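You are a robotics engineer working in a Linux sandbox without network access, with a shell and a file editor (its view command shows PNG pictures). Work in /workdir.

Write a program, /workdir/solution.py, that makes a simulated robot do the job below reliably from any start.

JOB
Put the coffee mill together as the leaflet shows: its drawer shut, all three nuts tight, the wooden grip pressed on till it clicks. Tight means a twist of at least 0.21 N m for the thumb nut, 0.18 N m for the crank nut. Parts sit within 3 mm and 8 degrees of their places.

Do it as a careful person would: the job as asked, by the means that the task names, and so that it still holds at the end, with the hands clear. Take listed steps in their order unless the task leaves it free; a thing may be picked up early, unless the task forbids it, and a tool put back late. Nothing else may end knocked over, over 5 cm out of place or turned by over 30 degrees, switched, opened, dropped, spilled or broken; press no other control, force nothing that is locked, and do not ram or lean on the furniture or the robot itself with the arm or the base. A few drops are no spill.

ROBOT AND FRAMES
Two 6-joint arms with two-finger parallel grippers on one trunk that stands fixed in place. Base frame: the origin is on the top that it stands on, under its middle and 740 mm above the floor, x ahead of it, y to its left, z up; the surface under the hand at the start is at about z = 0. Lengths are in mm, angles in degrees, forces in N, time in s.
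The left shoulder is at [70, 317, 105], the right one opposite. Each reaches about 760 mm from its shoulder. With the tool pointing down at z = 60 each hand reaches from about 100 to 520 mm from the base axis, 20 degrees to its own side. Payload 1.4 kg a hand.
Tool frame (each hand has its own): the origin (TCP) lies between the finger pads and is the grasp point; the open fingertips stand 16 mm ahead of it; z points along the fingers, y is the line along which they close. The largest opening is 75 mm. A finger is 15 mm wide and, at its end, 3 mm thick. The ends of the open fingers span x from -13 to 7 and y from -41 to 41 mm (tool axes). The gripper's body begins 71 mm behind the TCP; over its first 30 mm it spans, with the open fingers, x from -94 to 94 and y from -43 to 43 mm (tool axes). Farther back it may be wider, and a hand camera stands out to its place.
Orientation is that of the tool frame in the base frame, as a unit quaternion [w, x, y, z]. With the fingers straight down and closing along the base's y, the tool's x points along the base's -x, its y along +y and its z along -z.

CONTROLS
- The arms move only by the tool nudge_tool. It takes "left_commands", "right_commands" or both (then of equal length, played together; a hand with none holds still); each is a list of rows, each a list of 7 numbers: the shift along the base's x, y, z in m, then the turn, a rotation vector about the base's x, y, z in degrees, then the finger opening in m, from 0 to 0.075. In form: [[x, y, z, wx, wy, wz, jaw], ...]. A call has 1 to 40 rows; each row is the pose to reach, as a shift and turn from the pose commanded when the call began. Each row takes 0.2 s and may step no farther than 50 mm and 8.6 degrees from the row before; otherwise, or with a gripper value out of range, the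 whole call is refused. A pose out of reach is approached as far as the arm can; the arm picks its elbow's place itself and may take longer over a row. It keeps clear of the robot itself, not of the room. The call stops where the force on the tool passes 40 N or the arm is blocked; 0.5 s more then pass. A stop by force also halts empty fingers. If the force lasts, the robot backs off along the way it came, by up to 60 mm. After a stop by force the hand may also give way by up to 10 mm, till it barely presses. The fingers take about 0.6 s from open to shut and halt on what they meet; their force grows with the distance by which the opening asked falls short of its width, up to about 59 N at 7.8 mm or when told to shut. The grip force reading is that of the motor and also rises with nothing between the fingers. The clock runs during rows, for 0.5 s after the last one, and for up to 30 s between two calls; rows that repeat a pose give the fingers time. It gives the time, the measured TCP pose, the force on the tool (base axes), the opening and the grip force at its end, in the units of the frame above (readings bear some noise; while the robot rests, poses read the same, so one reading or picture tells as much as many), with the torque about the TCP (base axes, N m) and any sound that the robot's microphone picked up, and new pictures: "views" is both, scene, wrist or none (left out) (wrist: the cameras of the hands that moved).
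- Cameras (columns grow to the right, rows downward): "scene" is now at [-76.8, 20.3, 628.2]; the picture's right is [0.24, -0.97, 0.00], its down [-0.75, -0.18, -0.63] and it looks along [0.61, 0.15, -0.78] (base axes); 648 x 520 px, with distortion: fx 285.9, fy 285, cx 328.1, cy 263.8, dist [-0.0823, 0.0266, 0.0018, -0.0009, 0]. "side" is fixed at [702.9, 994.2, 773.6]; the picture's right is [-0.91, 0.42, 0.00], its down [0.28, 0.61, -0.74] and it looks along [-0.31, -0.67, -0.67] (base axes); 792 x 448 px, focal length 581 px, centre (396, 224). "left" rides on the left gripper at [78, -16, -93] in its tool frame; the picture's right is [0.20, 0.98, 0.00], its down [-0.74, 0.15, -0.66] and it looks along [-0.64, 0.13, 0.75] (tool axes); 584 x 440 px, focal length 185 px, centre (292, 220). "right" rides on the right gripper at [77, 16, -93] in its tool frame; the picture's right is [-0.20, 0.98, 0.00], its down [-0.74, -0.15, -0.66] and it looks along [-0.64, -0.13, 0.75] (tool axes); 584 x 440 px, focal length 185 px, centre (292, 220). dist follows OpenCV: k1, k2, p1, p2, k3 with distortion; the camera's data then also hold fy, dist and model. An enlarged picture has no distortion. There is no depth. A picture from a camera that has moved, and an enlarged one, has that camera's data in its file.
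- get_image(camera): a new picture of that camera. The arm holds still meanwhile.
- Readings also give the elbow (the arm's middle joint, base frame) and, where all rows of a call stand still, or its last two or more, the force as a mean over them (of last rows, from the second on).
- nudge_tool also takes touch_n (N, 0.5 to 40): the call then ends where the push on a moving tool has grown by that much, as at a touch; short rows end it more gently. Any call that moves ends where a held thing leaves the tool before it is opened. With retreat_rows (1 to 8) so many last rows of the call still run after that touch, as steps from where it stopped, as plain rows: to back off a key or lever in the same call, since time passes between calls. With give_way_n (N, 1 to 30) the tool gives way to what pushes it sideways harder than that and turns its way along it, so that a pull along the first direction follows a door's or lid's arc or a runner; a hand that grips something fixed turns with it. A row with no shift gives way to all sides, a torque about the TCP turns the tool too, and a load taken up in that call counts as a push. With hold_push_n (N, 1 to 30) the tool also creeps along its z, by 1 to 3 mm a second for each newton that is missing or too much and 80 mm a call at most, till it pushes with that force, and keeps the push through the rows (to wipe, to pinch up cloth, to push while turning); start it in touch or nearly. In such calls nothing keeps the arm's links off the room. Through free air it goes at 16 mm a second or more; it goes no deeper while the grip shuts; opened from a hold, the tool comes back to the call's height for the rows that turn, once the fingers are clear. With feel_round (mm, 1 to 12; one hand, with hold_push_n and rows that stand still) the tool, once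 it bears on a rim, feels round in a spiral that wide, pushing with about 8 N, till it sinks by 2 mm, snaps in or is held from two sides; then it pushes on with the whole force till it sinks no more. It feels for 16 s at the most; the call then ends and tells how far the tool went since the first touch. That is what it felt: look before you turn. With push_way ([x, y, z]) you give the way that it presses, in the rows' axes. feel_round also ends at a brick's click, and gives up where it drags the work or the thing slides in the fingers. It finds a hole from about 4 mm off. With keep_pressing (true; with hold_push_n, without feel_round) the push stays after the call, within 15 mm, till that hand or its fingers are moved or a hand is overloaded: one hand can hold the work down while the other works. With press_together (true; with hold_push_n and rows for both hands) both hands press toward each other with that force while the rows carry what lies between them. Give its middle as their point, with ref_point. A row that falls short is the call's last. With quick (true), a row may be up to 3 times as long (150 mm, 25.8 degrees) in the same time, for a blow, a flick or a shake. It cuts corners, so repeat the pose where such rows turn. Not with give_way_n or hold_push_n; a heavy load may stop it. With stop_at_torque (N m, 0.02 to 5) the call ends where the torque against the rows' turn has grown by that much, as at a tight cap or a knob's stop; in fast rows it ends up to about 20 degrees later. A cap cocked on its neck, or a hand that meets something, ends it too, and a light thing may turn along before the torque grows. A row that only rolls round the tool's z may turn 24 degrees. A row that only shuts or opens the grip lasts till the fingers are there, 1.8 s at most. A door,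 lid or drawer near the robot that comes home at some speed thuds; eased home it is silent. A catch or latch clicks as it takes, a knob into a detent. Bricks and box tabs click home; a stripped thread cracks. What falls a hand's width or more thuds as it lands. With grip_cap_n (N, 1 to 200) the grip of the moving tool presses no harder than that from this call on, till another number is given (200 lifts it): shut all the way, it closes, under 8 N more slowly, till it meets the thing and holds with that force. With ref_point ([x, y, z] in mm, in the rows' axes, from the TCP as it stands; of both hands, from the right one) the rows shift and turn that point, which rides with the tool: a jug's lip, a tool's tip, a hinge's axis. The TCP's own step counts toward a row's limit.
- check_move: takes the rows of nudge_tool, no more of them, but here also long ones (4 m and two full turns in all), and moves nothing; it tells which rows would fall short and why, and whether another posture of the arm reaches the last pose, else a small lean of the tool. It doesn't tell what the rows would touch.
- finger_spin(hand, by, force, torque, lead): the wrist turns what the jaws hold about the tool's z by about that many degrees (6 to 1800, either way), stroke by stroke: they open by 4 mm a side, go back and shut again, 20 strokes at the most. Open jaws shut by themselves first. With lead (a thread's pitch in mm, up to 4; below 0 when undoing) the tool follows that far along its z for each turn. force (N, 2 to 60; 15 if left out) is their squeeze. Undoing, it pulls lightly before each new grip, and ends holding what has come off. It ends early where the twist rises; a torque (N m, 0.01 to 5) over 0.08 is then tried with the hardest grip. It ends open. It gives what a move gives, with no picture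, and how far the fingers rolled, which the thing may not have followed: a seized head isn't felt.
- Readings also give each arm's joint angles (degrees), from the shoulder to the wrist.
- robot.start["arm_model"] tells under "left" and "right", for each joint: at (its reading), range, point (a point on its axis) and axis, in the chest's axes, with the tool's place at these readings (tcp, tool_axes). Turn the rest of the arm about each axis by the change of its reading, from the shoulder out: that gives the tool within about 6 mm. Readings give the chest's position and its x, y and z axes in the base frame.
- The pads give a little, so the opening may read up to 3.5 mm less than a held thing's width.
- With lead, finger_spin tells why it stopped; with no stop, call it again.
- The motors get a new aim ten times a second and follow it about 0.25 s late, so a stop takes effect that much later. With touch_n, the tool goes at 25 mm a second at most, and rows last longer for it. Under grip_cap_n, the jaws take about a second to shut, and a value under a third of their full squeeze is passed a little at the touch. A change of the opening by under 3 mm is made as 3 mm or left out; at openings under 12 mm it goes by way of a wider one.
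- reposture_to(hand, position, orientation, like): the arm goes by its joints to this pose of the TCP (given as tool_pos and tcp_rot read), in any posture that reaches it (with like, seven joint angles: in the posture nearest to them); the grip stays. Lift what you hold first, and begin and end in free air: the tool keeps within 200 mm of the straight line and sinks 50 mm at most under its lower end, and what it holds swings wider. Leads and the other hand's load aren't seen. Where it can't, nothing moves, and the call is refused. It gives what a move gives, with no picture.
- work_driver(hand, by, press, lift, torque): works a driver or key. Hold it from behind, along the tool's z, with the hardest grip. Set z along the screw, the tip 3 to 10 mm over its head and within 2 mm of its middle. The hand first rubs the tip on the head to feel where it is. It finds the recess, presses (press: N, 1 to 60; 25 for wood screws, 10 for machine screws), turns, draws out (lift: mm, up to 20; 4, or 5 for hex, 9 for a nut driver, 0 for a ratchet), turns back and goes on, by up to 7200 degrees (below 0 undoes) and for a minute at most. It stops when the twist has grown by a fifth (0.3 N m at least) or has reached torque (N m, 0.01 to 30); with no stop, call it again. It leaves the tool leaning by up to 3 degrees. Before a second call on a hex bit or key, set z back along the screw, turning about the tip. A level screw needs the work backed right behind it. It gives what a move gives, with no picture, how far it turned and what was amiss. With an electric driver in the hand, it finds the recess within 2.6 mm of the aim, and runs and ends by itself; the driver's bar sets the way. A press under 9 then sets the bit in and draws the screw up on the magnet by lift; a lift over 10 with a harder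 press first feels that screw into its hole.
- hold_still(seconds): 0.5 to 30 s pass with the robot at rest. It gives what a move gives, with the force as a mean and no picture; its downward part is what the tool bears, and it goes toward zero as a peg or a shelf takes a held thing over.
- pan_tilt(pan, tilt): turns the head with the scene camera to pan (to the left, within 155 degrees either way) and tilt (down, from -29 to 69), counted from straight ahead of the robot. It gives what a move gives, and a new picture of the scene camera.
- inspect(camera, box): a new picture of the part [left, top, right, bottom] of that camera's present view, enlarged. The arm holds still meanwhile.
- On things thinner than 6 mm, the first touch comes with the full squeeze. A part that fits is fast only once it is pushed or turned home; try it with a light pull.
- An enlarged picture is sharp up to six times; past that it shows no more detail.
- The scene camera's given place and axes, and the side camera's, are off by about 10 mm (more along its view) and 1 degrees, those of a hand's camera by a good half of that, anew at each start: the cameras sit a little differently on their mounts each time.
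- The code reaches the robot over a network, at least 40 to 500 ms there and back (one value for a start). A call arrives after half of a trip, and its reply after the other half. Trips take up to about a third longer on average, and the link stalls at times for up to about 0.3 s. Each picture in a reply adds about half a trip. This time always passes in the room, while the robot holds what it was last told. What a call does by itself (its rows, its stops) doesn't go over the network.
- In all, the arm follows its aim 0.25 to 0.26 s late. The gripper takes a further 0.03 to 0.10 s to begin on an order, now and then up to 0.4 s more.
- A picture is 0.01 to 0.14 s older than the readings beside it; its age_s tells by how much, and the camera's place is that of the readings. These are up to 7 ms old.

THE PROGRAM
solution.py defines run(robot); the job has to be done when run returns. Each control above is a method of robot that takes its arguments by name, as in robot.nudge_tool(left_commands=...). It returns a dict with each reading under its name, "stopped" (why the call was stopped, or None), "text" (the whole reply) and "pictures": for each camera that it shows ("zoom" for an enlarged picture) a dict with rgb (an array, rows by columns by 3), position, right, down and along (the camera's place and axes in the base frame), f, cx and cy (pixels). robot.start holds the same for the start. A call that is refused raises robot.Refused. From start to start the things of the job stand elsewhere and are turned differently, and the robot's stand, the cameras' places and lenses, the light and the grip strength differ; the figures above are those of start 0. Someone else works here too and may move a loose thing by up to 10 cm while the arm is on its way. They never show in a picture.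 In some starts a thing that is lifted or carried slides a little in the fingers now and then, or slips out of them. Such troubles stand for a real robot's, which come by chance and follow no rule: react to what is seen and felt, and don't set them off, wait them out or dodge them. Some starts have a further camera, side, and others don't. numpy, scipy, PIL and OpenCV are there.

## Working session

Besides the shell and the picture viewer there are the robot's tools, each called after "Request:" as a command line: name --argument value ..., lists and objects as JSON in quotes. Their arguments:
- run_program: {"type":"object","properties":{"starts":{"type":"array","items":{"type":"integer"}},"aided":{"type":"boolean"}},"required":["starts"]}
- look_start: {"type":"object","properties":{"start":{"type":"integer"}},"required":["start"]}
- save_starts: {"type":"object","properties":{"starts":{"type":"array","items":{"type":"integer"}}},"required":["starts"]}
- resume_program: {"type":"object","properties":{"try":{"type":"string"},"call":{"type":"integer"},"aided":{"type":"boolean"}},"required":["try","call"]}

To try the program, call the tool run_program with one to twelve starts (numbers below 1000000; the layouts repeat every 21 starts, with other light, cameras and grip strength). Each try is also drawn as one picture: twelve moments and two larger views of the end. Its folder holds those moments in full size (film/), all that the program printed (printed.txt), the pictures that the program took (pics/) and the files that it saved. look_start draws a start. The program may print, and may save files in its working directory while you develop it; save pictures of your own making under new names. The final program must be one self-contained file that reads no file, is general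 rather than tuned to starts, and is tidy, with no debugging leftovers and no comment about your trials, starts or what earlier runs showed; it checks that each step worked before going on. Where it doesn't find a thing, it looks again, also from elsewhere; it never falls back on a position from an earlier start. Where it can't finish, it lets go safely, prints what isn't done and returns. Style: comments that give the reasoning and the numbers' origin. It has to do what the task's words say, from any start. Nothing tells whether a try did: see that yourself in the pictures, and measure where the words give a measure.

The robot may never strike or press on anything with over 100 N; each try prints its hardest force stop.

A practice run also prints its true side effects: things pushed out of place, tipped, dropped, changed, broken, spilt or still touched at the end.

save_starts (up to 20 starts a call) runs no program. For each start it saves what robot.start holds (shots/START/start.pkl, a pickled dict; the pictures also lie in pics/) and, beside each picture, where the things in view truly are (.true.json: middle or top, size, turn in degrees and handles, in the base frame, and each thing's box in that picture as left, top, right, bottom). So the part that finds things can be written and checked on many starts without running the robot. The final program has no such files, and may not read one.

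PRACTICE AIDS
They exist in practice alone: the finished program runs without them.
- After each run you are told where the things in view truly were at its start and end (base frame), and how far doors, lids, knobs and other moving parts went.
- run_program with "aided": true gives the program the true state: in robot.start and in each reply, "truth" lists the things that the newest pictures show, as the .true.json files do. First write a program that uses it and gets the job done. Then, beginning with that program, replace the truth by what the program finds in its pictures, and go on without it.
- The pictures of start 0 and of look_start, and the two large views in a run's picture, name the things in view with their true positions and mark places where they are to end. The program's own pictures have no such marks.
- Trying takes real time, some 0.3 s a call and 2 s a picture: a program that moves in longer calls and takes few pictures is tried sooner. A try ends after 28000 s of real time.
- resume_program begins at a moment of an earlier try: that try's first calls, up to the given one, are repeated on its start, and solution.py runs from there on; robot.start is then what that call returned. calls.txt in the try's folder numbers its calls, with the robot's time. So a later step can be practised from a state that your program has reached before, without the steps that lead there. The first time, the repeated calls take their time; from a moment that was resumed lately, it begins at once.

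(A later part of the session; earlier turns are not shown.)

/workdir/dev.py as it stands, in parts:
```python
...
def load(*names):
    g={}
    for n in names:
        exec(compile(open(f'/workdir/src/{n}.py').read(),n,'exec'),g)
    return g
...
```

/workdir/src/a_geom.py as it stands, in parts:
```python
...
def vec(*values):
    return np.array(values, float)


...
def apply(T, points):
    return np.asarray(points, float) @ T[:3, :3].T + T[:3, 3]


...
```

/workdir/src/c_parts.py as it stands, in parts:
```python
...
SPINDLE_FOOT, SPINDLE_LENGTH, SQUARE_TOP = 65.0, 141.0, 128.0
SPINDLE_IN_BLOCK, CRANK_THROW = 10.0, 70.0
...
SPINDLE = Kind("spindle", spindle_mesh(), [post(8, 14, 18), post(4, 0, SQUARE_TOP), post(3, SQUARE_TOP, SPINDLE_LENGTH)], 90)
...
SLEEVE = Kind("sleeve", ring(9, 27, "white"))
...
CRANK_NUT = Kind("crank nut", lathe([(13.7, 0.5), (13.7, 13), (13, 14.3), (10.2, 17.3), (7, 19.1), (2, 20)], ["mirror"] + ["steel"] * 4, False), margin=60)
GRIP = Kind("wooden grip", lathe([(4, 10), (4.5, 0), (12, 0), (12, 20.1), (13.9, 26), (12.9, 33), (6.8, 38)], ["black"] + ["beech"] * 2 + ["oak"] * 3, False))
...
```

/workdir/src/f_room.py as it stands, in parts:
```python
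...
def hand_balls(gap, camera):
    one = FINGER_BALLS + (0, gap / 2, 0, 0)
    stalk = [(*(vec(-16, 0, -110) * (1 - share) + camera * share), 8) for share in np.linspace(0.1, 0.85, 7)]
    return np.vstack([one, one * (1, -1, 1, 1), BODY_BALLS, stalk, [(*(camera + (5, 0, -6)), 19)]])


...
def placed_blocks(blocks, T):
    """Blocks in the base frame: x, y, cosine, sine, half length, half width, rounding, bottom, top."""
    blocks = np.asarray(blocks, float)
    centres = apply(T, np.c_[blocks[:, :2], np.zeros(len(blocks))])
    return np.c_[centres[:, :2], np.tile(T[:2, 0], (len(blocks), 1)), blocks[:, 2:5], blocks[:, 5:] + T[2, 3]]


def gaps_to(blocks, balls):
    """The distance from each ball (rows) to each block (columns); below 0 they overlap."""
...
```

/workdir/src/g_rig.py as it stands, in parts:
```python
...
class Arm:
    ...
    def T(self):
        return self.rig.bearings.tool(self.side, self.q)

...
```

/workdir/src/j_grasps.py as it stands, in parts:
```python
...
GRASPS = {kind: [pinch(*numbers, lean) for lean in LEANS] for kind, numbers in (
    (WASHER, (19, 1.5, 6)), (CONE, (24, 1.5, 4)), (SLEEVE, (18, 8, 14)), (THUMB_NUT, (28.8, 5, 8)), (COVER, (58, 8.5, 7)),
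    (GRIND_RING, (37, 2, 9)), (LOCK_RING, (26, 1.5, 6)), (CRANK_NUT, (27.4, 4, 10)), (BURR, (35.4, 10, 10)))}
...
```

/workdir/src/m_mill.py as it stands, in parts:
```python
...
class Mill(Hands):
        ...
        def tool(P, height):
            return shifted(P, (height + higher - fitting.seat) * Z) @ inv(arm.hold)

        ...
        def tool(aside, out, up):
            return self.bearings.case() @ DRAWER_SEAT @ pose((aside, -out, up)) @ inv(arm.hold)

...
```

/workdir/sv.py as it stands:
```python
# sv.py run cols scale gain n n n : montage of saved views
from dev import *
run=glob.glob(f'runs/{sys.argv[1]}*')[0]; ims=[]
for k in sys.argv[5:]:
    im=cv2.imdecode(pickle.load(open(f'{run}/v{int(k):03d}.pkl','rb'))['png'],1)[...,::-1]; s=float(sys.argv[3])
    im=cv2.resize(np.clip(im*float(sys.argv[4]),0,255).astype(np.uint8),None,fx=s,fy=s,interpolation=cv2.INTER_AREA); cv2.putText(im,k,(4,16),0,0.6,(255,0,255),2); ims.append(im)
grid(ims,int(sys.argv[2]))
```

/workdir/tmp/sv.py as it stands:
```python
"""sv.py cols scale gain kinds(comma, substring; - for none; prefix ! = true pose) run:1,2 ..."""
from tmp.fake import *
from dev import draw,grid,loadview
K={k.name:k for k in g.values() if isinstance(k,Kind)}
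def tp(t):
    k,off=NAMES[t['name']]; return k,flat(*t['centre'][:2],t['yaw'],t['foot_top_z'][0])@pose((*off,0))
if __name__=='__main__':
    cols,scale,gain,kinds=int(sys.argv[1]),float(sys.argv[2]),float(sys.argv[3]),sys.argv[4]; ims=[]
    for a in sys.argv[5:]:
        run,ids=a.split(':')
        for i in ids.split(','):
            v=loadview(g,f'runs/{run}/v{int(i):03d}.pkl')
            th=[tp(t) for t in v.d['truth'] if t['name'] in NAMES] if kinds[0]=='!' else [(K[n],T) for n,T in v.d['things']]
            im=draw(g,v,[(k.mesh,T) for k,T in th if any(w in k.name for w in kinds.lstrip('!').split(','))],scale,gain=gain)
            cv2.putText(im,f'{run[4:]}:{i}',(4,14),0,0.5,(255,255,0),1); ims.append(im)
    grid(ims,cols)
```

```bash
cd /workdir && cat src/f_room.py | head -120; cat > tmp/t.py <<'E'
from tmp.fake import *
for kind in GRASPS:
    blocks = placed_blocks(kind.blocks, np.eye(4)); out=[]
    for gr in GRASPS[kind]:
        balls = hand_balls(gr.opening, vec(78, 0, -93)); gp=gaps_to(blocks, np.c_[apply(gr.tool, balls[:, :3]), balls[:, 3]]).min(1)
        out.append('%.0f:%.0f(b%d)'%(math.degrees(math.acos(np.clip(-gr.tool[2,2],-1,1))),gp.min(),gp.argmin()))
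    if kind in (SPINDLE,SLEEVE,GRIP,CRANK_NUT): print(kind.name,out, [gr.tool[:3,3].round() for gr in GRASPS[kind]])
print(SPINDLE.blocks,SPINDLE_LENGTH,SPINDLE_IN_BLOCK)
E
./py tmp/t.py
```

```text
# --------------------------------------------------------------------------------------
# Keeping clear. The arm is a heap of balls (x, y, z, radius); everything else is blocks.
# --------------------------------------------------------------------------------------

def finger_balls():
    balls = []
    for z in (13.9, 10, 5, 0, -6, -13, -21, -30, -40, -50):
        front, back, thick = (np.interp(z, FINGER[:, 0], FINGER[:, k]) for k in (2, 3, 5))
        radius = thick / 2
        count = int((front - back) / max(5, 1.5 * radius)) + 1
        balls += [(x, radius, z, radius) for x in np.linspace(back + 0.7 * radius, front - 0.7 * radius, count)]
    return np.array(balls + [(x, 16, -60, 12) for x in np.linspace(-84, -4, 6)])


FINGER_BALLS = finger_balls()
FINGERS = slice(12, 12 + 2 * len(FINGER_BALLS))         # where they are among a whole arm's balls
# The rack housing and the motor behind it, each with 3 mm to spare.
BODY_BALLS = np.array([(x, y, -74, 15) for x in np.linspace(-79, -9, 5) for y in np.linspace(-34, 34, 5)]
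                      + [(-44, 0, z, 34) for z in (-100, -125, -150)] + [(-76, 0, -105, 20)])
# What is always there: the head's pole, and the arms' columns and foot plates.
POLE = [post(45, 0, 70), post(28, 70, 700)]
FOOT = [post(52, 0, 150), slab(-39, 39, -102, 102, 0, 11)]
FIXTURES = [lathe([(52, 0), (52, 20), (28, 70)], "black", False, 12), lathe([(26, z) for z in range(0, 560, 60)], "black", False, 12).at(pose(R=ry(-16)))] + [
    mesh.at(flat(*ARM_FOOT[side][:2])) for side in SIDES
    for mesh in (cuboid(-37, 37, -101, 101, 0, 8, "black"), lathe([(56, 0), (56, 150)], "black", False, 12))]
SPHERE = np.array([unit(v) for v in itertools.product((-1, 0, 1), repeat=3) if any(v)])


def hand_balls(gap, camera):
    one = FINGER_BALLS + (0, gap / 2, 0, 0)
    stalk = [(*(vec(-16, 0, -110) * (1 - share) + camera * share), 8) for share in np.linspace(0.1, 0.85, 7)]
    return np.vstack([one, one * (1, -1, 1, 1), BODY_BALLS, stalk, [(*(camera + (5, 0, -6)), 19)]])


def link_balls(side, q):
    """Balls of the upper arm, forearm and wrist, with 8 mm to spare; and the tool's pose."""
    shoulder, elbow, wrist, cross, T = arm_points(side, q)
    knee = elbow + rz(q[0]) @ ry(q[1] + q[2]) @ vec(FOREARM[0], 0, 55)
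    steps = np.linspace(0, 1, 5)[:, None]
    centres = np.vstack([shoulder + (0.2 + 0.8 * steps) * (elbow - shoulder), knee + steps * (wrist - knee), (wrist + cross) / 2, cross])
    return np.c_[centres, [50] * 5 + [42] * 5 + [45, 45]], T


def placed_blocks(blocks, T):
    """Blocks in the base frame: x, y, cosine, sine, half length, half width, rounding, bottom, top."""
    blocks = np.asarray(blocks, float)
    centres = apply(T, np.c_[blocks[:, :2], np.zeros(len(blocks))])
    return np.c_[centres[:, :2], np.tile(T[:2, 0], (len(blocks), 1)), blocks[:, 2:5], blocks[:, 5:] + T[2, 3]]


def gaps_to(blocks, balls):
    """The distance from each ball (rows) to each block (columns); below 0 they overlap."""
    dx, dy = balls[:, :1] - blocks[:, 0], balls[:, 1:2] - blocks[:, 1]
    u = np.abs(dx * blocks[:, 2] + dy * blocks[:, 3]) - blocks[:, 4]
    v = np.abs(dy * blocks[:, 2] - dx * blocks[:, 3]) - blocks[:, 5]
    aside = np.hypot(np.maximum(u, 0), np.maximum(v, 0)) + np.minimum(np.maximum(u, v), 0) - blocks[:, 6]
    above = np.maximum(blocks[:, 7] - balls[:, 2:3], balls[:, 2:3] - blocks[:, 8])
    return np.hypot(np.maximum(aside, 0), np.maximum(above, 0)) + np.minimum(np.maximum(aside, above), 0) - balls[:, 3:]


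def blocks_near(blocks, balls):
    reach = blocks[:, 4:7].sum(1, keepdims=True) + 60
    return ((blocks[:, :2] + reach > balls[:, :2].min(0)) & (blocks[:, :2] - reach < balls[:, :2].max(0))).all(1)


def least_gap(balls, others):
    return float((np.linalg.norm(balls[:, None, :3] - others[:, :3], axis=2) - balls[:, 3:] - others[:, 3]).min())


def balls_of(kind):
    """Balls that fill a part's blocks, for when it is carried."""
    balls = []
    for x, y, a, b, rounding, low, high in kind.blocks:
        half = vec(a + rounding, b + rounding, (high - low) / 2)
        radius = min(half.min(), 12)
        grid = [np.linspace(-h + radius, h - radius, math.ceil((h - radius) / max(radius, 6)) + 1) for h in half]
        for u, v, w in itertools.product(*grid):
            out = math.hypot(u, v) / max(rounding - radius, 1e-6) if a == b == 0 else 0
            balls.append((x + u / max(out, 1), y + v / max(out, 1), (low + high) / 2 + w, radius))
    return np.array(balls)


class Room:
    """What one arm has to keep clear of, and paths through it."""

    def __init__(self, side, camera, blocks, other_arm, limits=()):
        self.side, self.camera, self.other_arm = side, camera, other_arm
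        own, other = (placed_blocks(FOOT, flat(*ARM_FOOT[name][:2])) for name in (side, SIDES[side == "left"]))
        self.column, self.solids = own[:1], np.vstack([placed_blocks(POLE, np.eye(4)), own[1:], other, *blocks])
        self.robot = np.vstack([self.solids[:len(POLE)], own, other, placed_blocks([post(75, 0, 400)], flat(*other[0, :2]))])
        self.limits = list(limits)          # the wall and the like, which only the arm's far half can reach
        self._hands = {}

    def balls(self, q, gap, load=None):
        """The arm at these true joint angles; `load` is balls in the tool frame."""
        if gap not in self._hands:
            self._hands[gap] = hand_balls(gap, self.camera)
        hand = self._hands[gap] if load is None else np.vstack([self._hands[gap], load])
        links, T = link_balls(self.side, q)
        return np.vstack([links, np.c_[apply(T, hand[:, :3]), hand[:, 3]]])

    def gaps(self, q, balls):
        """The clearance of each ball."""
        links, hand = balls[:FINGERS.start], balls[FINGERS.start:]
        gaps = balls[:, 2] - balls[:, 3]
        # With the wrist over its own column, the controller no longer knows which way to swing.
        own = min(gaps_to(self.column, hand).min() - 3, least_gap(hand[-40:], links[:4]),
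                  ((links[[9, 11], :2] - ARM_FOOT[self.side][:2]) @ along(q[0])[:2]).min() - 50)
        # The controller itself keeps the arm off the robot, so a third of the margin does there.
        gaps[0] = min(gaps[0], 3 * own, *(gaps_to(limit, balls[5:]).min() for limit in self.limits))
        if self.other_arm is not None:
            gaps[0] = min(gaps[0], least_gap(balls[::2], self.other_arm) - 15)
        near = blocks_near(self.solids, balls)
        return np.minimum(gaps, gaps_to(self.solids[near], balls).min(1)) if near.any() else gaps

    def crowding(self, balls):
        """By how much the arm comes within 55 mm of the robot, where the controller may refuse to go."""
        return max(55 - gaps_to(self.robot, balls[5::2]).min(), 0)
sleeve ['33:8(b16)', '20:8(b16)', '0:8(b1)', '15:8(b15)', '28:8(b9)', '35:8(b9)', '41:8(b9)', '47:8(b5)'] [array([-1.,  0., 24.]), array([-0.,  0., 24.]), array([-2.,  0., 23.]), array([-4.,  0., 24.]), array([-6.,  0., 24.]), array([-7.,  0., 24.]), array([-7.,  0., 23.]), array([-7.,  0., 22.])]
crank nut ['33:8(b4)', '20:8(b10)', '0:8(b1)', '15:8(b1)', '28:8(b9)', '35:8(b9)', '41:8(b9)', '47:8(b5)'] [array([ 2.,  0., 20.]), array([ 1.,  0., 20.]), array([-2.,  0., 19.]), array([-4.,  0., 20.]), array([-6.,  0., 20.]), array([-7.,  0., 20.]), array([-8.,  0., 19.]), array([-9.,  0., 18.])]
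spindle ['10:-1(b142)', '10:-9(b142)', '25:-4(b137)', '40:4(b132)', '55:7(b20)', '70:7(b13)', '10:7(b30)', '10:7(b15)', '25:7(b28)', '40:7(b27)', '55:7(b20)', '70:7(b13)'] [array([-4.,  0., 68.]), array([-5.,  0., 68.]), array([-5.,  0., 68.]), array([-5.,  0., 67.]), array([-3.,  0., 65.]), array([-4.,  0., 62.]), array([-4.,  0., 88.]), array([-5.,  0., 88.]), array([-5.,  0., 88.]), array([-5.,  0., 87.]), array([-3.,  0., 85.]), array([-4.,  0., 82.])]
wooden grip ['55:6(b18)', '65:6(b8)', '75:6(b6)', '85:6(b6)', '100:6(b3)', '115:6(b4)', '130:6(b4)', '50:6(b4)', '65:6(b4)', '80:6(b3)', '95:6(b6)', '115:6(b8)'] [array([-8.,  0., 13.]), array([-8.,  0., 12.]), array([-9.,  0., 10.]), array([-8.,  0.,  9.]), array([-8.,  0.,  7.]), array([-7.,  0.,  5.]), array([-5.,  0.,  3.]), array([-5.,  0., 17.]), array([-7.,  0., 15.]), array([-8.,  0., 13.]), array([-8.,  0., 11.]), array([-8.,  0.,  8.])]
[[  0.   0.   0.   0.   8.  14.  18.]
 [  0.   0.   0.   0.   4.   0. 128.]
 [  0.   0.   0.   0.   3. 128. 141.]] 141.0 10.0
```

```bash
cd /workdir && for s in 55 49 44 63; do echo "== $s"; grep -B3 -A7 "TROUBLE.*\(been moved\|where it was\)" runs/034_start$s/log.txt | sed 's/  */ /g' | cut -c1-170; done; ./lg 034_start44 "STEP 1" | tail -30
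```

```text
== 55
 sight_loose v145 #460 crank arm scene => fit(0.83 n302 s0.8 [ 0.7 1. -1. -0.1 0.1 0. ]) 
 > take_thing #460 909s cpu 53 grind ring way(left lean 35 w37 score 20 extra blk [])
 sight_loose v146 #462 grind ring left => fit(0.61 n241 s1.4 [-0. 1.2 1.6 -0. 0.1 1.1]) 
 TROUBLE #462 916s the grind ring has been moved ['fit', 'put_on', 'fetch', 'w', 'take_thing', 'approach']
 > take_thing #465 920s cpu 54 grind ring way(left lean 35 w37 score 20 extra blk [])
 sight_loose v148 #467 grind ring left => fit(0.59 n599 s2.7 [-0.3 2.1 2.5 -0.2 -0.2 -0.3]) 
 sight_held v149 #472 left => fit(0.54 n333 s0.8 [ 0.3 0.3 -0. -0.9 -0.4 0.3]) 
 sight_held v150 #474 left => fit(0.55 n334 s0.4 [-0. -0. -0. 0.3 0.1 0.2]) 
 sight_case v151 #475 left 0.5 => fit(0.82 n95 s1.4 [-0.2 0.5 0.1 -0.1 -0. -0. ]) 
 > feel_in #475 938s cpu 56 left
 sink #478 True [ 0.3 -0.4 209.5] -> [ -0.4 -0.2 203. ] short 0.0 F [1.3, -0.2, 1.3]
== 49
 sight_loose v136 #527 crank arm scene => fit(0.79 n538 s0.5 [ 0.2 0.1 -0.3 -0.1 0.1 0. ]) 
 > take_thing #527 909s cpu 55 lock ring way(left lean 35 w26 score 20 extra blk [])
 sight_loose v137 #529 lock ring left => fit(0.77 n335 s2.8 [-2.6 2.4 1. -1.1 -0.4 1.4]) 
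 TROUBLE #529 915s the lock ring has been moved ['fit', 'put_on', 'fetch', 'w', 'take_thing', 'approach']
 sight_loose v139 #533 crank arm scene => fit(0.79 n538 s0.5 [ 0.1 0.1 -0.3 -0.1 0.1 -0. ]) 
 > take_thing #533 918s cpu 56 lock ring way(left lean 35 w26 score 20 extra blk [])
 sight_loose v140 #535 lock ring left => fit(0.71 n446 s4.0 [ 2.4 -8.7 1.8 -0.5 -0.2 -5. ]) 
 sight_held v141 #539 left => fit(0.58 n280 s1.1 [ 0.2 0.1 -0.2 -2. -1.6 0.1]) 
 sight_held v142 #541 left => fit(0.57 n406 s0.3 [ 0.1 0. -0. 0. 0.2 -0. ]) 
 sight_case v143 #542 left 0.5 => None 
 sight_case v144 #543 left 0.5 => fit(0.91 n89 s0.6 [-0.4 0.2 -0.2 -0. 0.1 0. ]) 
== 44
 > clear #84 146s cpu 20 way(left lean 15 w8 score -17 extra 34 blk ['thumb nut'])
 > take_thing #84 146s cpu 20 thumb nut way(left lean 15 w29 score 20 extra blk [])
 sight_loose v47 #87 thumb nut left => fit(0.67 n228 s0.6 [ 1. -0.1 0.2 -0. 0. -1.7]) 
 TROUBLE #87 155s the thumb nut has been moved ['insert_drawer', 'fetch', 'w', 'clear', 'shift', 'w', 'take_thing', 'approach']
 sight_loose v49 #91 hopper cover scene => fit(0.84 n295 s1.3 [ 2.3 -0.1 -1.9 -0.1 0.1 -0.7]) 
 > rake #91 158s cpu 22 drawer way(left lean 50 w0 score 14 extra blk [])
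 sight_loose v50 #93 drawer left => fit(0.72 n440 s1.6 [ 0.5 0.9 -1.9 0. 0.1 -0. ]) 
 sight_loose v51 #101 drawer left => fit(0.75 n435 s1.7 [12.5 2.1 -1.5 -0.1 0.1 -3.9]) 
 TROUBLE #101 180s the drawer is out of reach ['insert_drawer', 'fetch', 'shift']
 sight_loose v53 #105 hopper cover scene => fit(0.83 n292 s1.1 [ 2.1 -0.2 -1.6 -0.1 0.1 2.3]) 
 sight_loose v54 #106 crank arm scene => fit(0.83 n449 s0.5 [ 1.4 0.7 -0.5 -0. 0.1 -0.1]) 
== 63
 > take_thing #74 99s cpu 19 wooden grip way(left lean 100 w24 score 18 extra blk [])
 sight_loose v40 #76 wooden grip left => None 
 > forget #76 106s cpu 20 wooden grip
 TROUBLE #76 106s the wooden grip isn't where it was ['insert_drawer', 'fetch', 'w', 'clear', 'shift', 'w', 'take_thing', 'approach']
 sight_loose v42 #80 thrust washer scene => None 
 > forget #80 109s cpu 20 thrust washer
 FOUND wooden grip [170.3 75.4 13.5] -148 v44
 FOUND thrust washer [387.9 -48.9 4. ] 0 v45
 > take_thing #83 109s cpu 21 drawer way(left lean 20 w55 score 15 extra blk [])
 sight_loose v46 #85 drawer left => fit(0.69 n576 s0.8 [-0.2 1.7 1.2 0.2 -0.2 0.1]) 
 sight_held v47 #90 left => fit(0.61 n298 s1.1 [-0.2 0. 0.6 0.2 -0.5 0.1]) 
STEP 1 make way for the drawer #79 143s cpu 18 real 197
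STEP 2 put the drawer in #82 146s cpu 19 real 204
 > clear #84 146s cpu 20 way(left lean 15 w8 score -17 extra 34 blk ['thumb nut'])
 > take_thing #84 146s cpu 20 thumb nut way(left lean 15 w29 score 20 extra blk [])
 sight_loose v47 #87 thumb nut left => fit(0.67 n228 s0.6 [ 1. -0.1 0.2 -0. 0. -1.7]) 
 TROUBLE #87 155s the thumb nut has been moved ['insert_drawer', 'fetch', 'w', 'clear', 'shift', 'w', 'take_thing', 'approach']
 > rake #91 158s cpu 22 drawer way(left lean 50 w0 score 14 extra blk [])
 sight_loose v50 #93 drawer left => fit(0.72 n440 s1.6 [ 0.5 0.9 -1.9 0. 0.1 -0. ]) 
 sight_loose v51 #101 drawer left => fit(0.75 n435 s1.7 [12.5 2.1 -1.5 -0.1 0.1 -3.9]) 
 TROUBLE #101 180s the drawer is out of reach ['insert_drawer', 'fetch', 'shift']
 TROUBLE #106 184s the drawer is out of reach ['insert_drawer', 'fetch', 'shift']
 TROUBLE #111 188s the drawer is out of reach ['insert_drawer', 'fetch', 'shift']
 TROUBLE #116 193s the drawer is out of reach ['insert_drawer', 'fetch', 'shift']
 TROUBLE #122 198s the drawer is out of reach ['insert_drawer', 'fetch', 'shift']
FAILED #122 198s the drawer is out of reach
FINISHED #128 209s rss 202 cpu 29 real 300
```

```bash
cd /workdir && cat tmp/rv.py; cat > tmp/t.py <<'E'
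import pickle,sys
def tr(run,i,name):
    d=pickle.load(open(f'/workdir/runs/{run}/v{i:03d}.pkl','rb')); t=d['truth']; t=t['things'] if isinstance(t,dict) else t
    print(run,i,[(x['centre'],x['yaw']) for x in t if name in x['name']],[(T[:2,3].round()) for n,T in d['things'] if name[-8:] in n or n in name])
for i in (144,146,148): tr('034_start55',i,'grind ring')
for i in (135,137,140): tr('034_start49',i,'lock ring')
for i in (38,40,41,42,44,45): tr('034_start63',i,'grip'); tr('034_start63',i,'washer')
E
./py tmp/t.py
```

```text
from tmp.fake import *
def bench(f):
    """a Mill around a saved view"""
    v=dev.loadview(g,f); d=v.d; b=Mill.__new__(Mill); b.robot=None; b.bearings=Bearings(d['mounts']); b.bearings.x=d['x'].copy(); b.bearings.P=d['P'].astype(float)
    b.arms={s:Arm(s,b) for s in SIDES}
    for s,a in b.arms.items(): a.q=d['q'][s]; a.gap=d['gap'][s]
    K={k.name:k for k in g.values() if isinstance(k,Kind)}; b.things=[Thing(K[n],T,b) for n,T in d['things']]
    run=os.path.dirname(f); b.table_tints={}
    for x in sorted(glob.glob(run+'/v0[0-3]?.pkl')):
        w=dev.loadview(g,x)
        if w.name not in b.table_tints and w.f<300: b.table_tints[w.name]=table_tint(w)
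    b.blank_arms(v); b.look=lambda *a,**k:v; b.given=lambda n:v.given
    return b,v
034_start55 144 [([340.0, -47.0, 6.0], 134.0)] [array([343., -48.])]
034_start55 146 [([399.0, -21.0, 6.0], 129.0)] [array([343., -48.])]
034_start55 148 [([399.0, -21.0, 6.0], 129.0)] [array([400., -23.])]
034_start49 135 [([297.0, -57.0, 4.0], -68.0)] [array([303., -63.])]
034_start49 137 [([315.0, -114.0, 4.0], -67.0)] [array([303., -63.])]
034_start49 140 [([318.0, -122.0, 4.0], -67.0)] [array([ 319., -121.])]
034_start63 38 [([168.0, 77.0, 13.0], 32.0)] [array([409., 422.])]
034_start63 38 [([386.0, -47.0, 4.0], -94.0)] [array([528., 364.])]
034_start63 40 [([168.0, 77.0, 13.0], 32.0)] [array([409., 422.])]
034_start63 40 [([386.0, -47.0, 4.0], -94.0)] [array([528., 364.])]
034_start63 41 [([168.0, 77.0, 13.0], 32.0)] []
034_start63 41 [([386.0, -47.0, 4.0], -94.0)] [array([528., 364.])]
034_start63 42 [([168.0, 77.0, 13.0], 32.0)] []
034_start63 42 [([386.0, -47.0, 4.0], -94.0)] [array([528., 364.])]
034_start63 44 [([168.0, 77.0, 13.0], 32.0)] []
034_start63 44 [([386.0, -47.0, 4.0], -94.0)] []
034_start63 45 [([168.0, 77.0, 13.0], 32.0)] [array([186.,  85.])]
034_start63 45 [([386.0, -47.0, 4.0], -94.0)] []
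```

```bash
cd /workdir && ./py tmp/sv.py 3 0.66 1.3 grip,washer 034_start63:40,42,44 034_start49:137,140 034_start55:146
```

```text
(no output)
```

View /workdir/tmp/a.png

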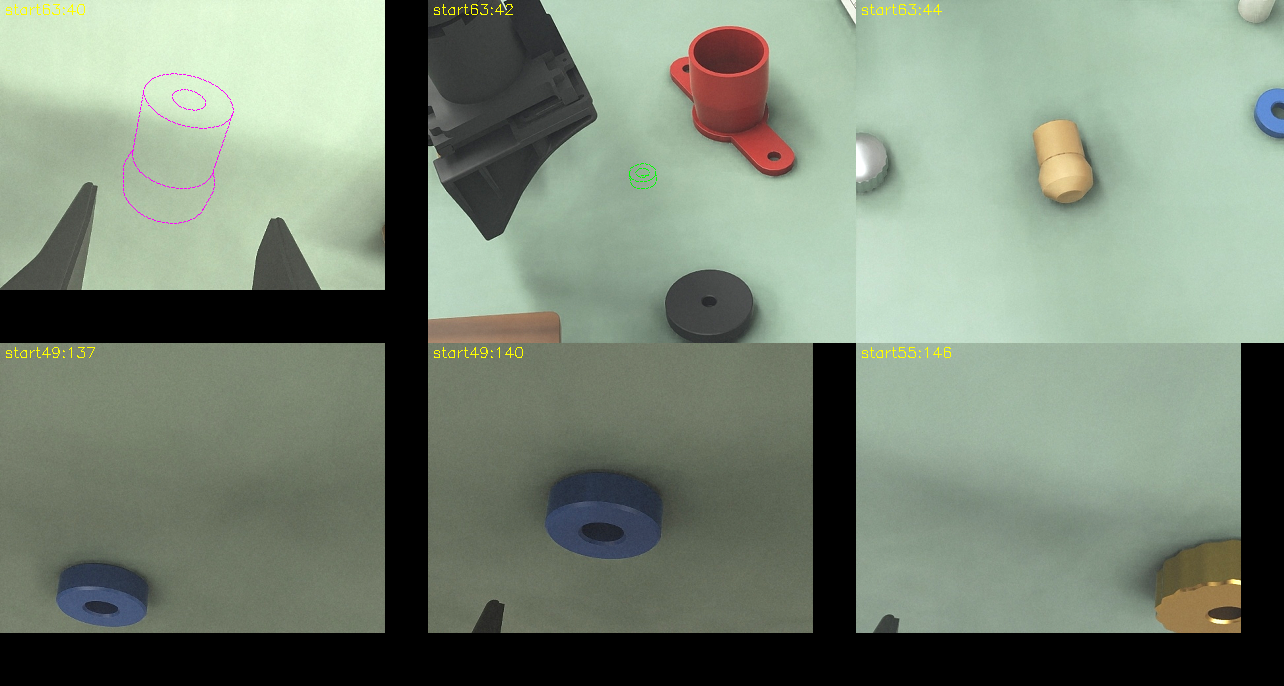

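```bash
cd /workdir && grep FOUND runs/034_start63/log.txt | head -22 | sed 's/  */ /g' | tr '\n' ';'; echo; grep FOUND runs/034_start50/log.txt | head -19| sed 's/  */ /g'| tr '\n' ';'; echo; cat src/d_wcolour.py
```

```text
 FOUND mill case [234.8 357.4 54.5] 117 v5; FOUND spindle's block [462.5 89.2 12.8] 25 v7; FOUND hopper [615.8 332. 29.1] 55 v20; FOUND spindle's block [470.8 92.1 12.8] 25 v21; FOUND grind ring [404.4 162.5 6. ] 0 v21; FOUND hopper cover [423.7 266.2 8. ] 0 v22; FOUND thrust washer [528. 363.9 4. ] 0 v22; FOUND wooden grip [422.5 408.1 13.5] -46 v23; FOUND lock ring [244.3 -21.7 4. ] 0 v26; FOUND sleeve [303.6 7.3 13.5] 0 v26; FOUND crank arm [430.5 606.7 14. ] 10 v27; FOUND crank nut [134.5 173.6 10.2] 0 v28; FOUND thumb nut [ 366.2 -148.5 6.9] 0 v29; FOUND thumb nut [289.2 162.5 6.9] 0 v30; FOUND cone burr [304.6 73.9 11. ] 0 v30; FOUND drawer [471.2 390.7 21.8] 44 v32; FOUND outer burr [364.6 517.4 10.5] -1 v33; FOUND wooden grip [170.3 75.4 13.5] -148 v44; FOUND thrust washer [387.9 -48.9 4. ] 0 v45;
 FOUND mill case [377.6 116.9 54.5] 21 v5; FOUND spindle's block [344.1 -54.2 12.8] 45 v8; FOUND hopper [592.1 89.1 29.1] 63 v23; FOUND spindle's block [530.8 217.7 12.8] 41 v23; FOUND wooden grip [509.2 -2.4 13.5] -90 v23; FOUND grind ring [253.9 -86. 6. ] 0 v24; FOUND thumb nut [ 357.6 -127.2 6.9] 0 v24; FOUND thumb nut [417.2 -84.3 6.9] 0 v24; FOUND thrust washer [330.4 318.4 4. ] 0 v25; FOUND hopper cover [264.6 346.7 8. ] 0 v26; FOUND lock ring [ 188.4 -189.4 4. ] 0 v28; FOUND crank arm [439.6 443.3 14. ] -83 v29; FOUND sleeve [237.8 185.1 13.5] 0 v31; FOUND cone burr [195.4 154.3 11. ] 0 v31; FOUND outer burr [483.8 369.9 10.5] 17 v45; FOUND crank nut [117.3 13.1 10.2] 0 v63; FOUND hopper [592.2 88.3 29.1] 63 v136; FOUND spindle's block [531.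 216.9 12.8] 41 v136; FOUND wooden grip [509.3 -3.1 13.5] -89 v136;


# --------------------------------------------------------------------------------------
# Colour. Light and colour cast differ from camera to camera, so a pixel's tint (log red/green,
# log blue/green, log green) is counted from the table's. Each paint is the box of tints that
# its faces were measured to have.
# --------------------------------------------------------------------------------------

DARK = ((0.07, 0.07, -1.6), (0.15, 0.15, -0.45))
PALE_WOOD = ((0.20, -0.27, -0.8), (0.40, -0.12, 0.4))
YELLOW = ((0.10, -0.60, -0.8), (0.38, -0.25, 0.7))
PAINTS = {"table": ((-0.02, -0.03, -1.0), (0.035, 0.035, 0.5)),
          "black": DARK, "iron": DARK, "plinth": DARK,
          "steel": ((0.07, 0.07, -0.3), (0.14, 0.14, 0.6)),
          "mirror": ((-0.02, -0.02, -1.0), (0.045, 0.045, -0.25)),      # bright steel mirrors the table in its sides
          "white": ((0.065, -0.02, -0.5), (0.14, 0.06, 0.6)),
          "beech": PALE_WOOD, "oak": PALE_WOOD,
          "brass": YELLOW, "bronze": YELLOW,
          "walnut": ((0.22, -0.14, -1.4), (0.45, 0.03, -0.25)),
          "red": ((0.50, -0.02, -1.7), (1.20, 0.15, -0.4)),
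          "blue": ((-0.40, 0.30, -0.9), (-0.05, 0.80, 0.3))}
TINT_BLUR = vec(0.03, 0.03, 0.15)


def tints(view):
    logs = np.log(cv2.GaussianBlur(view.rgb.astype(np.float32), (0, 0), 1.0) + 6)
    return np.dstack([logs[..., 0] - logs[..., 1], logs[..., 2] - logs[..., 1], logs[..., 1]])


def table_tint(view):
    """The table is the greenest of the picture's common tints."""
    tint = tints(view)[::4, ::4].reshape(-1, 3)
    counts, reds, blues = np.histogram2d(tint[:, 0], tint[:, 1], 100, [[-0.5, 0.5], [-0.6, 0.4]])
    counts = ndimage.gaussian_filter(counts, 1.5)
    peaks = np.argwhere((counts == ndimage.maximum_filter(counts, 7)) & (counts > 0.06 * counts.max()))
    red, blue = peaks[peaks.sum(1).argmin()]
    return np.median(tint[np.abs(tint[:, :2] - (reds[red], blues[blue]) - 0.005).max(1) < 0.03], 0)


def fill(mask, view, points, faces=None, grow=0.0):
    """Mark where a mesh, or else the hull of some points, shows in a view, `grow` mm wider."""
    local = view.local(points)
    ahead = local[:, 2] > 15
    if ahead.sum() < 3:
        return
    at = np.round(np.clip(view.pixels(local), -5000, 5000)).astype(np.int32)
    width = int(min(2 * grow * view.f / np.median(local[ahead, 2]), 200))
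    for corners in [cv2.convexHull(at[ahead])] if faces is None else at[faces[ahead[faces].all(1)]]:
        cv2.fillConvexPoly(mask, corners, 1)
        if width > 1:
            cv2.polylines(mask, [corners], True, 1, width)


class Colours:
    """What the pixels of a view look like. Those of `covered` tell nothing, since the robot or a
    known thing shows there; those of `beyond` lie past the table's edge."""

    def __init__(self, view, table):
        self.view, self.tint, self._likeness = view, tints(view) - table, {}
        # The table is brighter in some places than in others.
        sample = self.tint[::6, ::6].reshape(-1, 3)
        self.tint[..., 2] -= np.median(np.r_[np.zeros(300), sample[np.abs(sample[:, :2]).max(1) < 0.04, 2]])
        self.covered, self.beyond = view.blind.copy(), np.ones_like(view.blind)
        green = cv2.findNonZero(cv2.morphologyEx((self.like("table") > 0.7).astype(np.uint8), cv2.MORPH_OPEN, np.ones((7, 7))))
        self.table_hull = np.zeros((0, 2), np.int32) if green is None else cv2.convexHull(green)[:, 0]
        if len(self.table_hull):
            cv2.fillConvexPoly(self.beyond, self.table_hull, 0)

    def like(self, paint):
        if PAINTS[paint] not in self._likeness:
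            low, high = np.array(PAINTS[paint], np.float32)
            out = np.maximum(np.maximum(low - self.tint, self.tint - high), 0) / TINT_BLUR.astype(np.float32)
            self._likeness[PAINTS[paint]] = np.exp(-0.5 * np.einsum("ijk,ijk->ij", out, out))
        return self._likeness[PAINTS[paint]]

    def blobs(self, least=50.0):
        """Patches of over `least` square mm that are neither table nor known, as pixels; largest first."""
        strange = ((self.like("table") < 0.4) & (self.covered == 0) & (self.beyond == 0)).astype(np.uint8)
        count, labels, stats, middles = cv2.connectedComponentsWithStats(cv2.morphologyEx(strange, cv2.MORPH_OPEN, np.ones((2, 2))))
        areas = stats[:, 4] * (self.view.local(self.view.on_level(middles, 0))[:, 2] / self.view.f) ** 2
        return [np.argwhere(labels == k)[:, ::-1] for k in 1 + np.argsort(-areas[1:]) if areas[k] > least]

    def area(self, paint, blob):
        """The square mm of a blob that show a paint."""
        depth = self.view.local(self.view.on_level(blob.mean(0), 0))[2]
        return self.like(paint)[blob[:, 1], blob[:, 0]].sum() * (depth / self.view.f) ** 2

    def agreement(self, mesh, T, shifts=((0, 0),)):
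        """How well a mesh's paints show where it is drawn, with bare table around it: up to 1, for
        each of these shifts in pixels. Also the share of it that is in sight."""
        view = self.view
        points, paints, _ = patches(view, mesh, T, count=70)
        known = np.isin(paints, list(PAINTS))
        inner, paints = view.project(apply(T, points[known])), paints[known]
        hull = cv2.convexHull(np.clip(view.project(apply(T, mesh.points)), -5000, 5000).astype(np.float32))[:, 0]
        if len(inner) < 5 or len(hull) < 3:
            return np.zeros(len(shifts)), np.zeros(len(shifts))
        ends = np.cumsum(np.linalg.norm(hull - np.roll(hull, 1, 0), axis=1))
        outer = np.column_stack([np.interp(np.arange(32) / 32 * ends[-1], ends, hull[:, k], period=ends[-1]) for k in (0, 1)])
        away = outer - outer.mean(0)
        lengths = np.linalg.norm(away, axis=1, keepdims=True) + 1e-9
        outer += away / lengths * (2 + 0.12 * lengths.mean())

        def looked_up(at):
            spots = np.round(at + np.asarray(shifts)[:, None]).astype(int)
            x, y = np.clip(spots, 0, view.size.astype(int) - 1).transpose(2, 0, 1)
            return x, y, view.inside(spots, 0) & (self.covered[y, x] == 0)

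        x, y, open_ = looked_up(inner)
        own = np.zeros(x.shape)
        for paint in set(paints):
            own[:, paints == paint] = self.like(paint)[y[:, paints == paint], x[:, paints == paint]]
        inside = ((1.3 * own - 0.3 - 0.4 * self.like("table")[y, x] * (paints != "mirror")) * open_).sum(1) / (open_.sum(1) + 0.05 * len(inner))
        shown = open_.mean(1)
        x, y, open_ = looked_up(outer)
        open_ &= self.beyond[y, x] == 0
        main = max(sorted(set(paints)), key=lambda paint: (paint != "mirror") * (paints == paint).sum())
        outside = ((self.like("table")[y, x] - self.like(main)[y, x]) * open_).sum(1) / (open_.sum(1) + 3)
        return 0.6 * inside + 0.45 * outside, shown

    def guess(self, kind, stance, blob):
        """The best poses of a thing on this blob by its colours: (agreement, pose), best first."""
        view, middle = self.view, apply(stance, kind.middle) * (1, 1, 0)
        centre = view.on_level(blob.mean(0), 0)
        size = kind.radius * view.f / view.local(centre)[2]
        stride = max(size / 6, 1.5)
        spots = np.unique(np.round(blob[::int(stride)] / stride), axis=0) * stride
        spots = np.unique(np.vstack([spots + stride * vec(i, j) for i in (-2, 0, 2) for j in (-2, 0, 2)]), axis=0)
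        spots = spots[::len(spots) // 3000 + 1]
        period = kind.period if abs(stance[2, 2]) > 0.9 else 360
        found = []
        for yaw in range(0, period or 1, 15):
            at = centre
            # The perspective changes over a large blob, so the mesh is drawn again where it did best.
            for _ in range(2):
                T = flat(*at[:2], yaw) @ pose(-middle) @ stance
                score, shown = self.agreement(kind.mesh, T, spots - view.project(at))
                score *= np.clip(shown / 0.6, 0, 1)
                before, at = at, view.on_level(spots[score.argmax()], 0)
                if norm(at - before) < 25:
                    break
            found.append((float(score.max()), shifted(T, at - before)))
        found.sort(key=lambda pair: -pair[0])
        return [(score, T) for k, (score, T) in enumerate(found)
                if all(abs(wrap(rotvec(T @ inv(P))[2], period or 1)) > 20 for _, P in found[:k])]

    def straight_feet(self, length):
        """Poses of boards that face the camera: where the table ends on a straight line of this length."""
        view, bare = self.view, (self.like("table") > 0.5).astype(np.uint8)
        inner = cv2.erode(1 - self.beyond, np.ones((9, 9))) & (1 - self.covered)
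        ends = cv2.dilate(bare, np.ones((3, 3))) & (1 - bare) & inner
        points = view.on_level(np.argwhere(ends)[:, ::-1], 0)
        points = points[np.linalg.norm(points, axis=1) < 1200]
        # Along a line, its edge counts for it, bare table against it, and what is covered neither way.
        support = np.where(cv2.dilate(ends, np.ones((3, 3))), 1, np.where(self.covered, 0.2, -bare.astype(float))).astype(np.float32)
        marks, window = np.arange(-1200, 1200, 10.0), round(length / 10)
        stencil = np.r_[-np.ones(3), np.ones(window), -np.ones(3)] / window
        found = []
        for yaw in range(0, 180, 2):
            counts, offsets = np.histogram(points @ along(yaw + 90), np.arange(-1200, 1200, 5))
            for k in np.argsort(-counts)[:3]:
                line = np.outer(marks, along(yaw)) + (offsets[k] + 2.5) * along(yaw + 90)
                at = view.project(line)
                score = np.convolve(view.sample(at, support) * view.inside(at), stencil, "same")
                T = flat(*line[score.argmax(), :2], yaw)
                found.append((score.max(), T if T[:3, 1] @ (T[:3, 3] - view.camera[:3, 3]) > 0 else T @ flat(0, 0, 180)))
        kept = []
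        for score, T in sorted(found, key=lambda pair: -pair[0]):
            if score > 0.35 and all(distance > 70 or angle > 15 for distance, angle in (apart(T, P) for P in kept)):
                kept.append(T)
        return kept[:5]
```

```bash
cd /workdir && ./py tmp/sv.py 3 0.66 1.2 xxx 034_start50:22,23 034_start63:19,22,23,32
```

```text
(no output)
```

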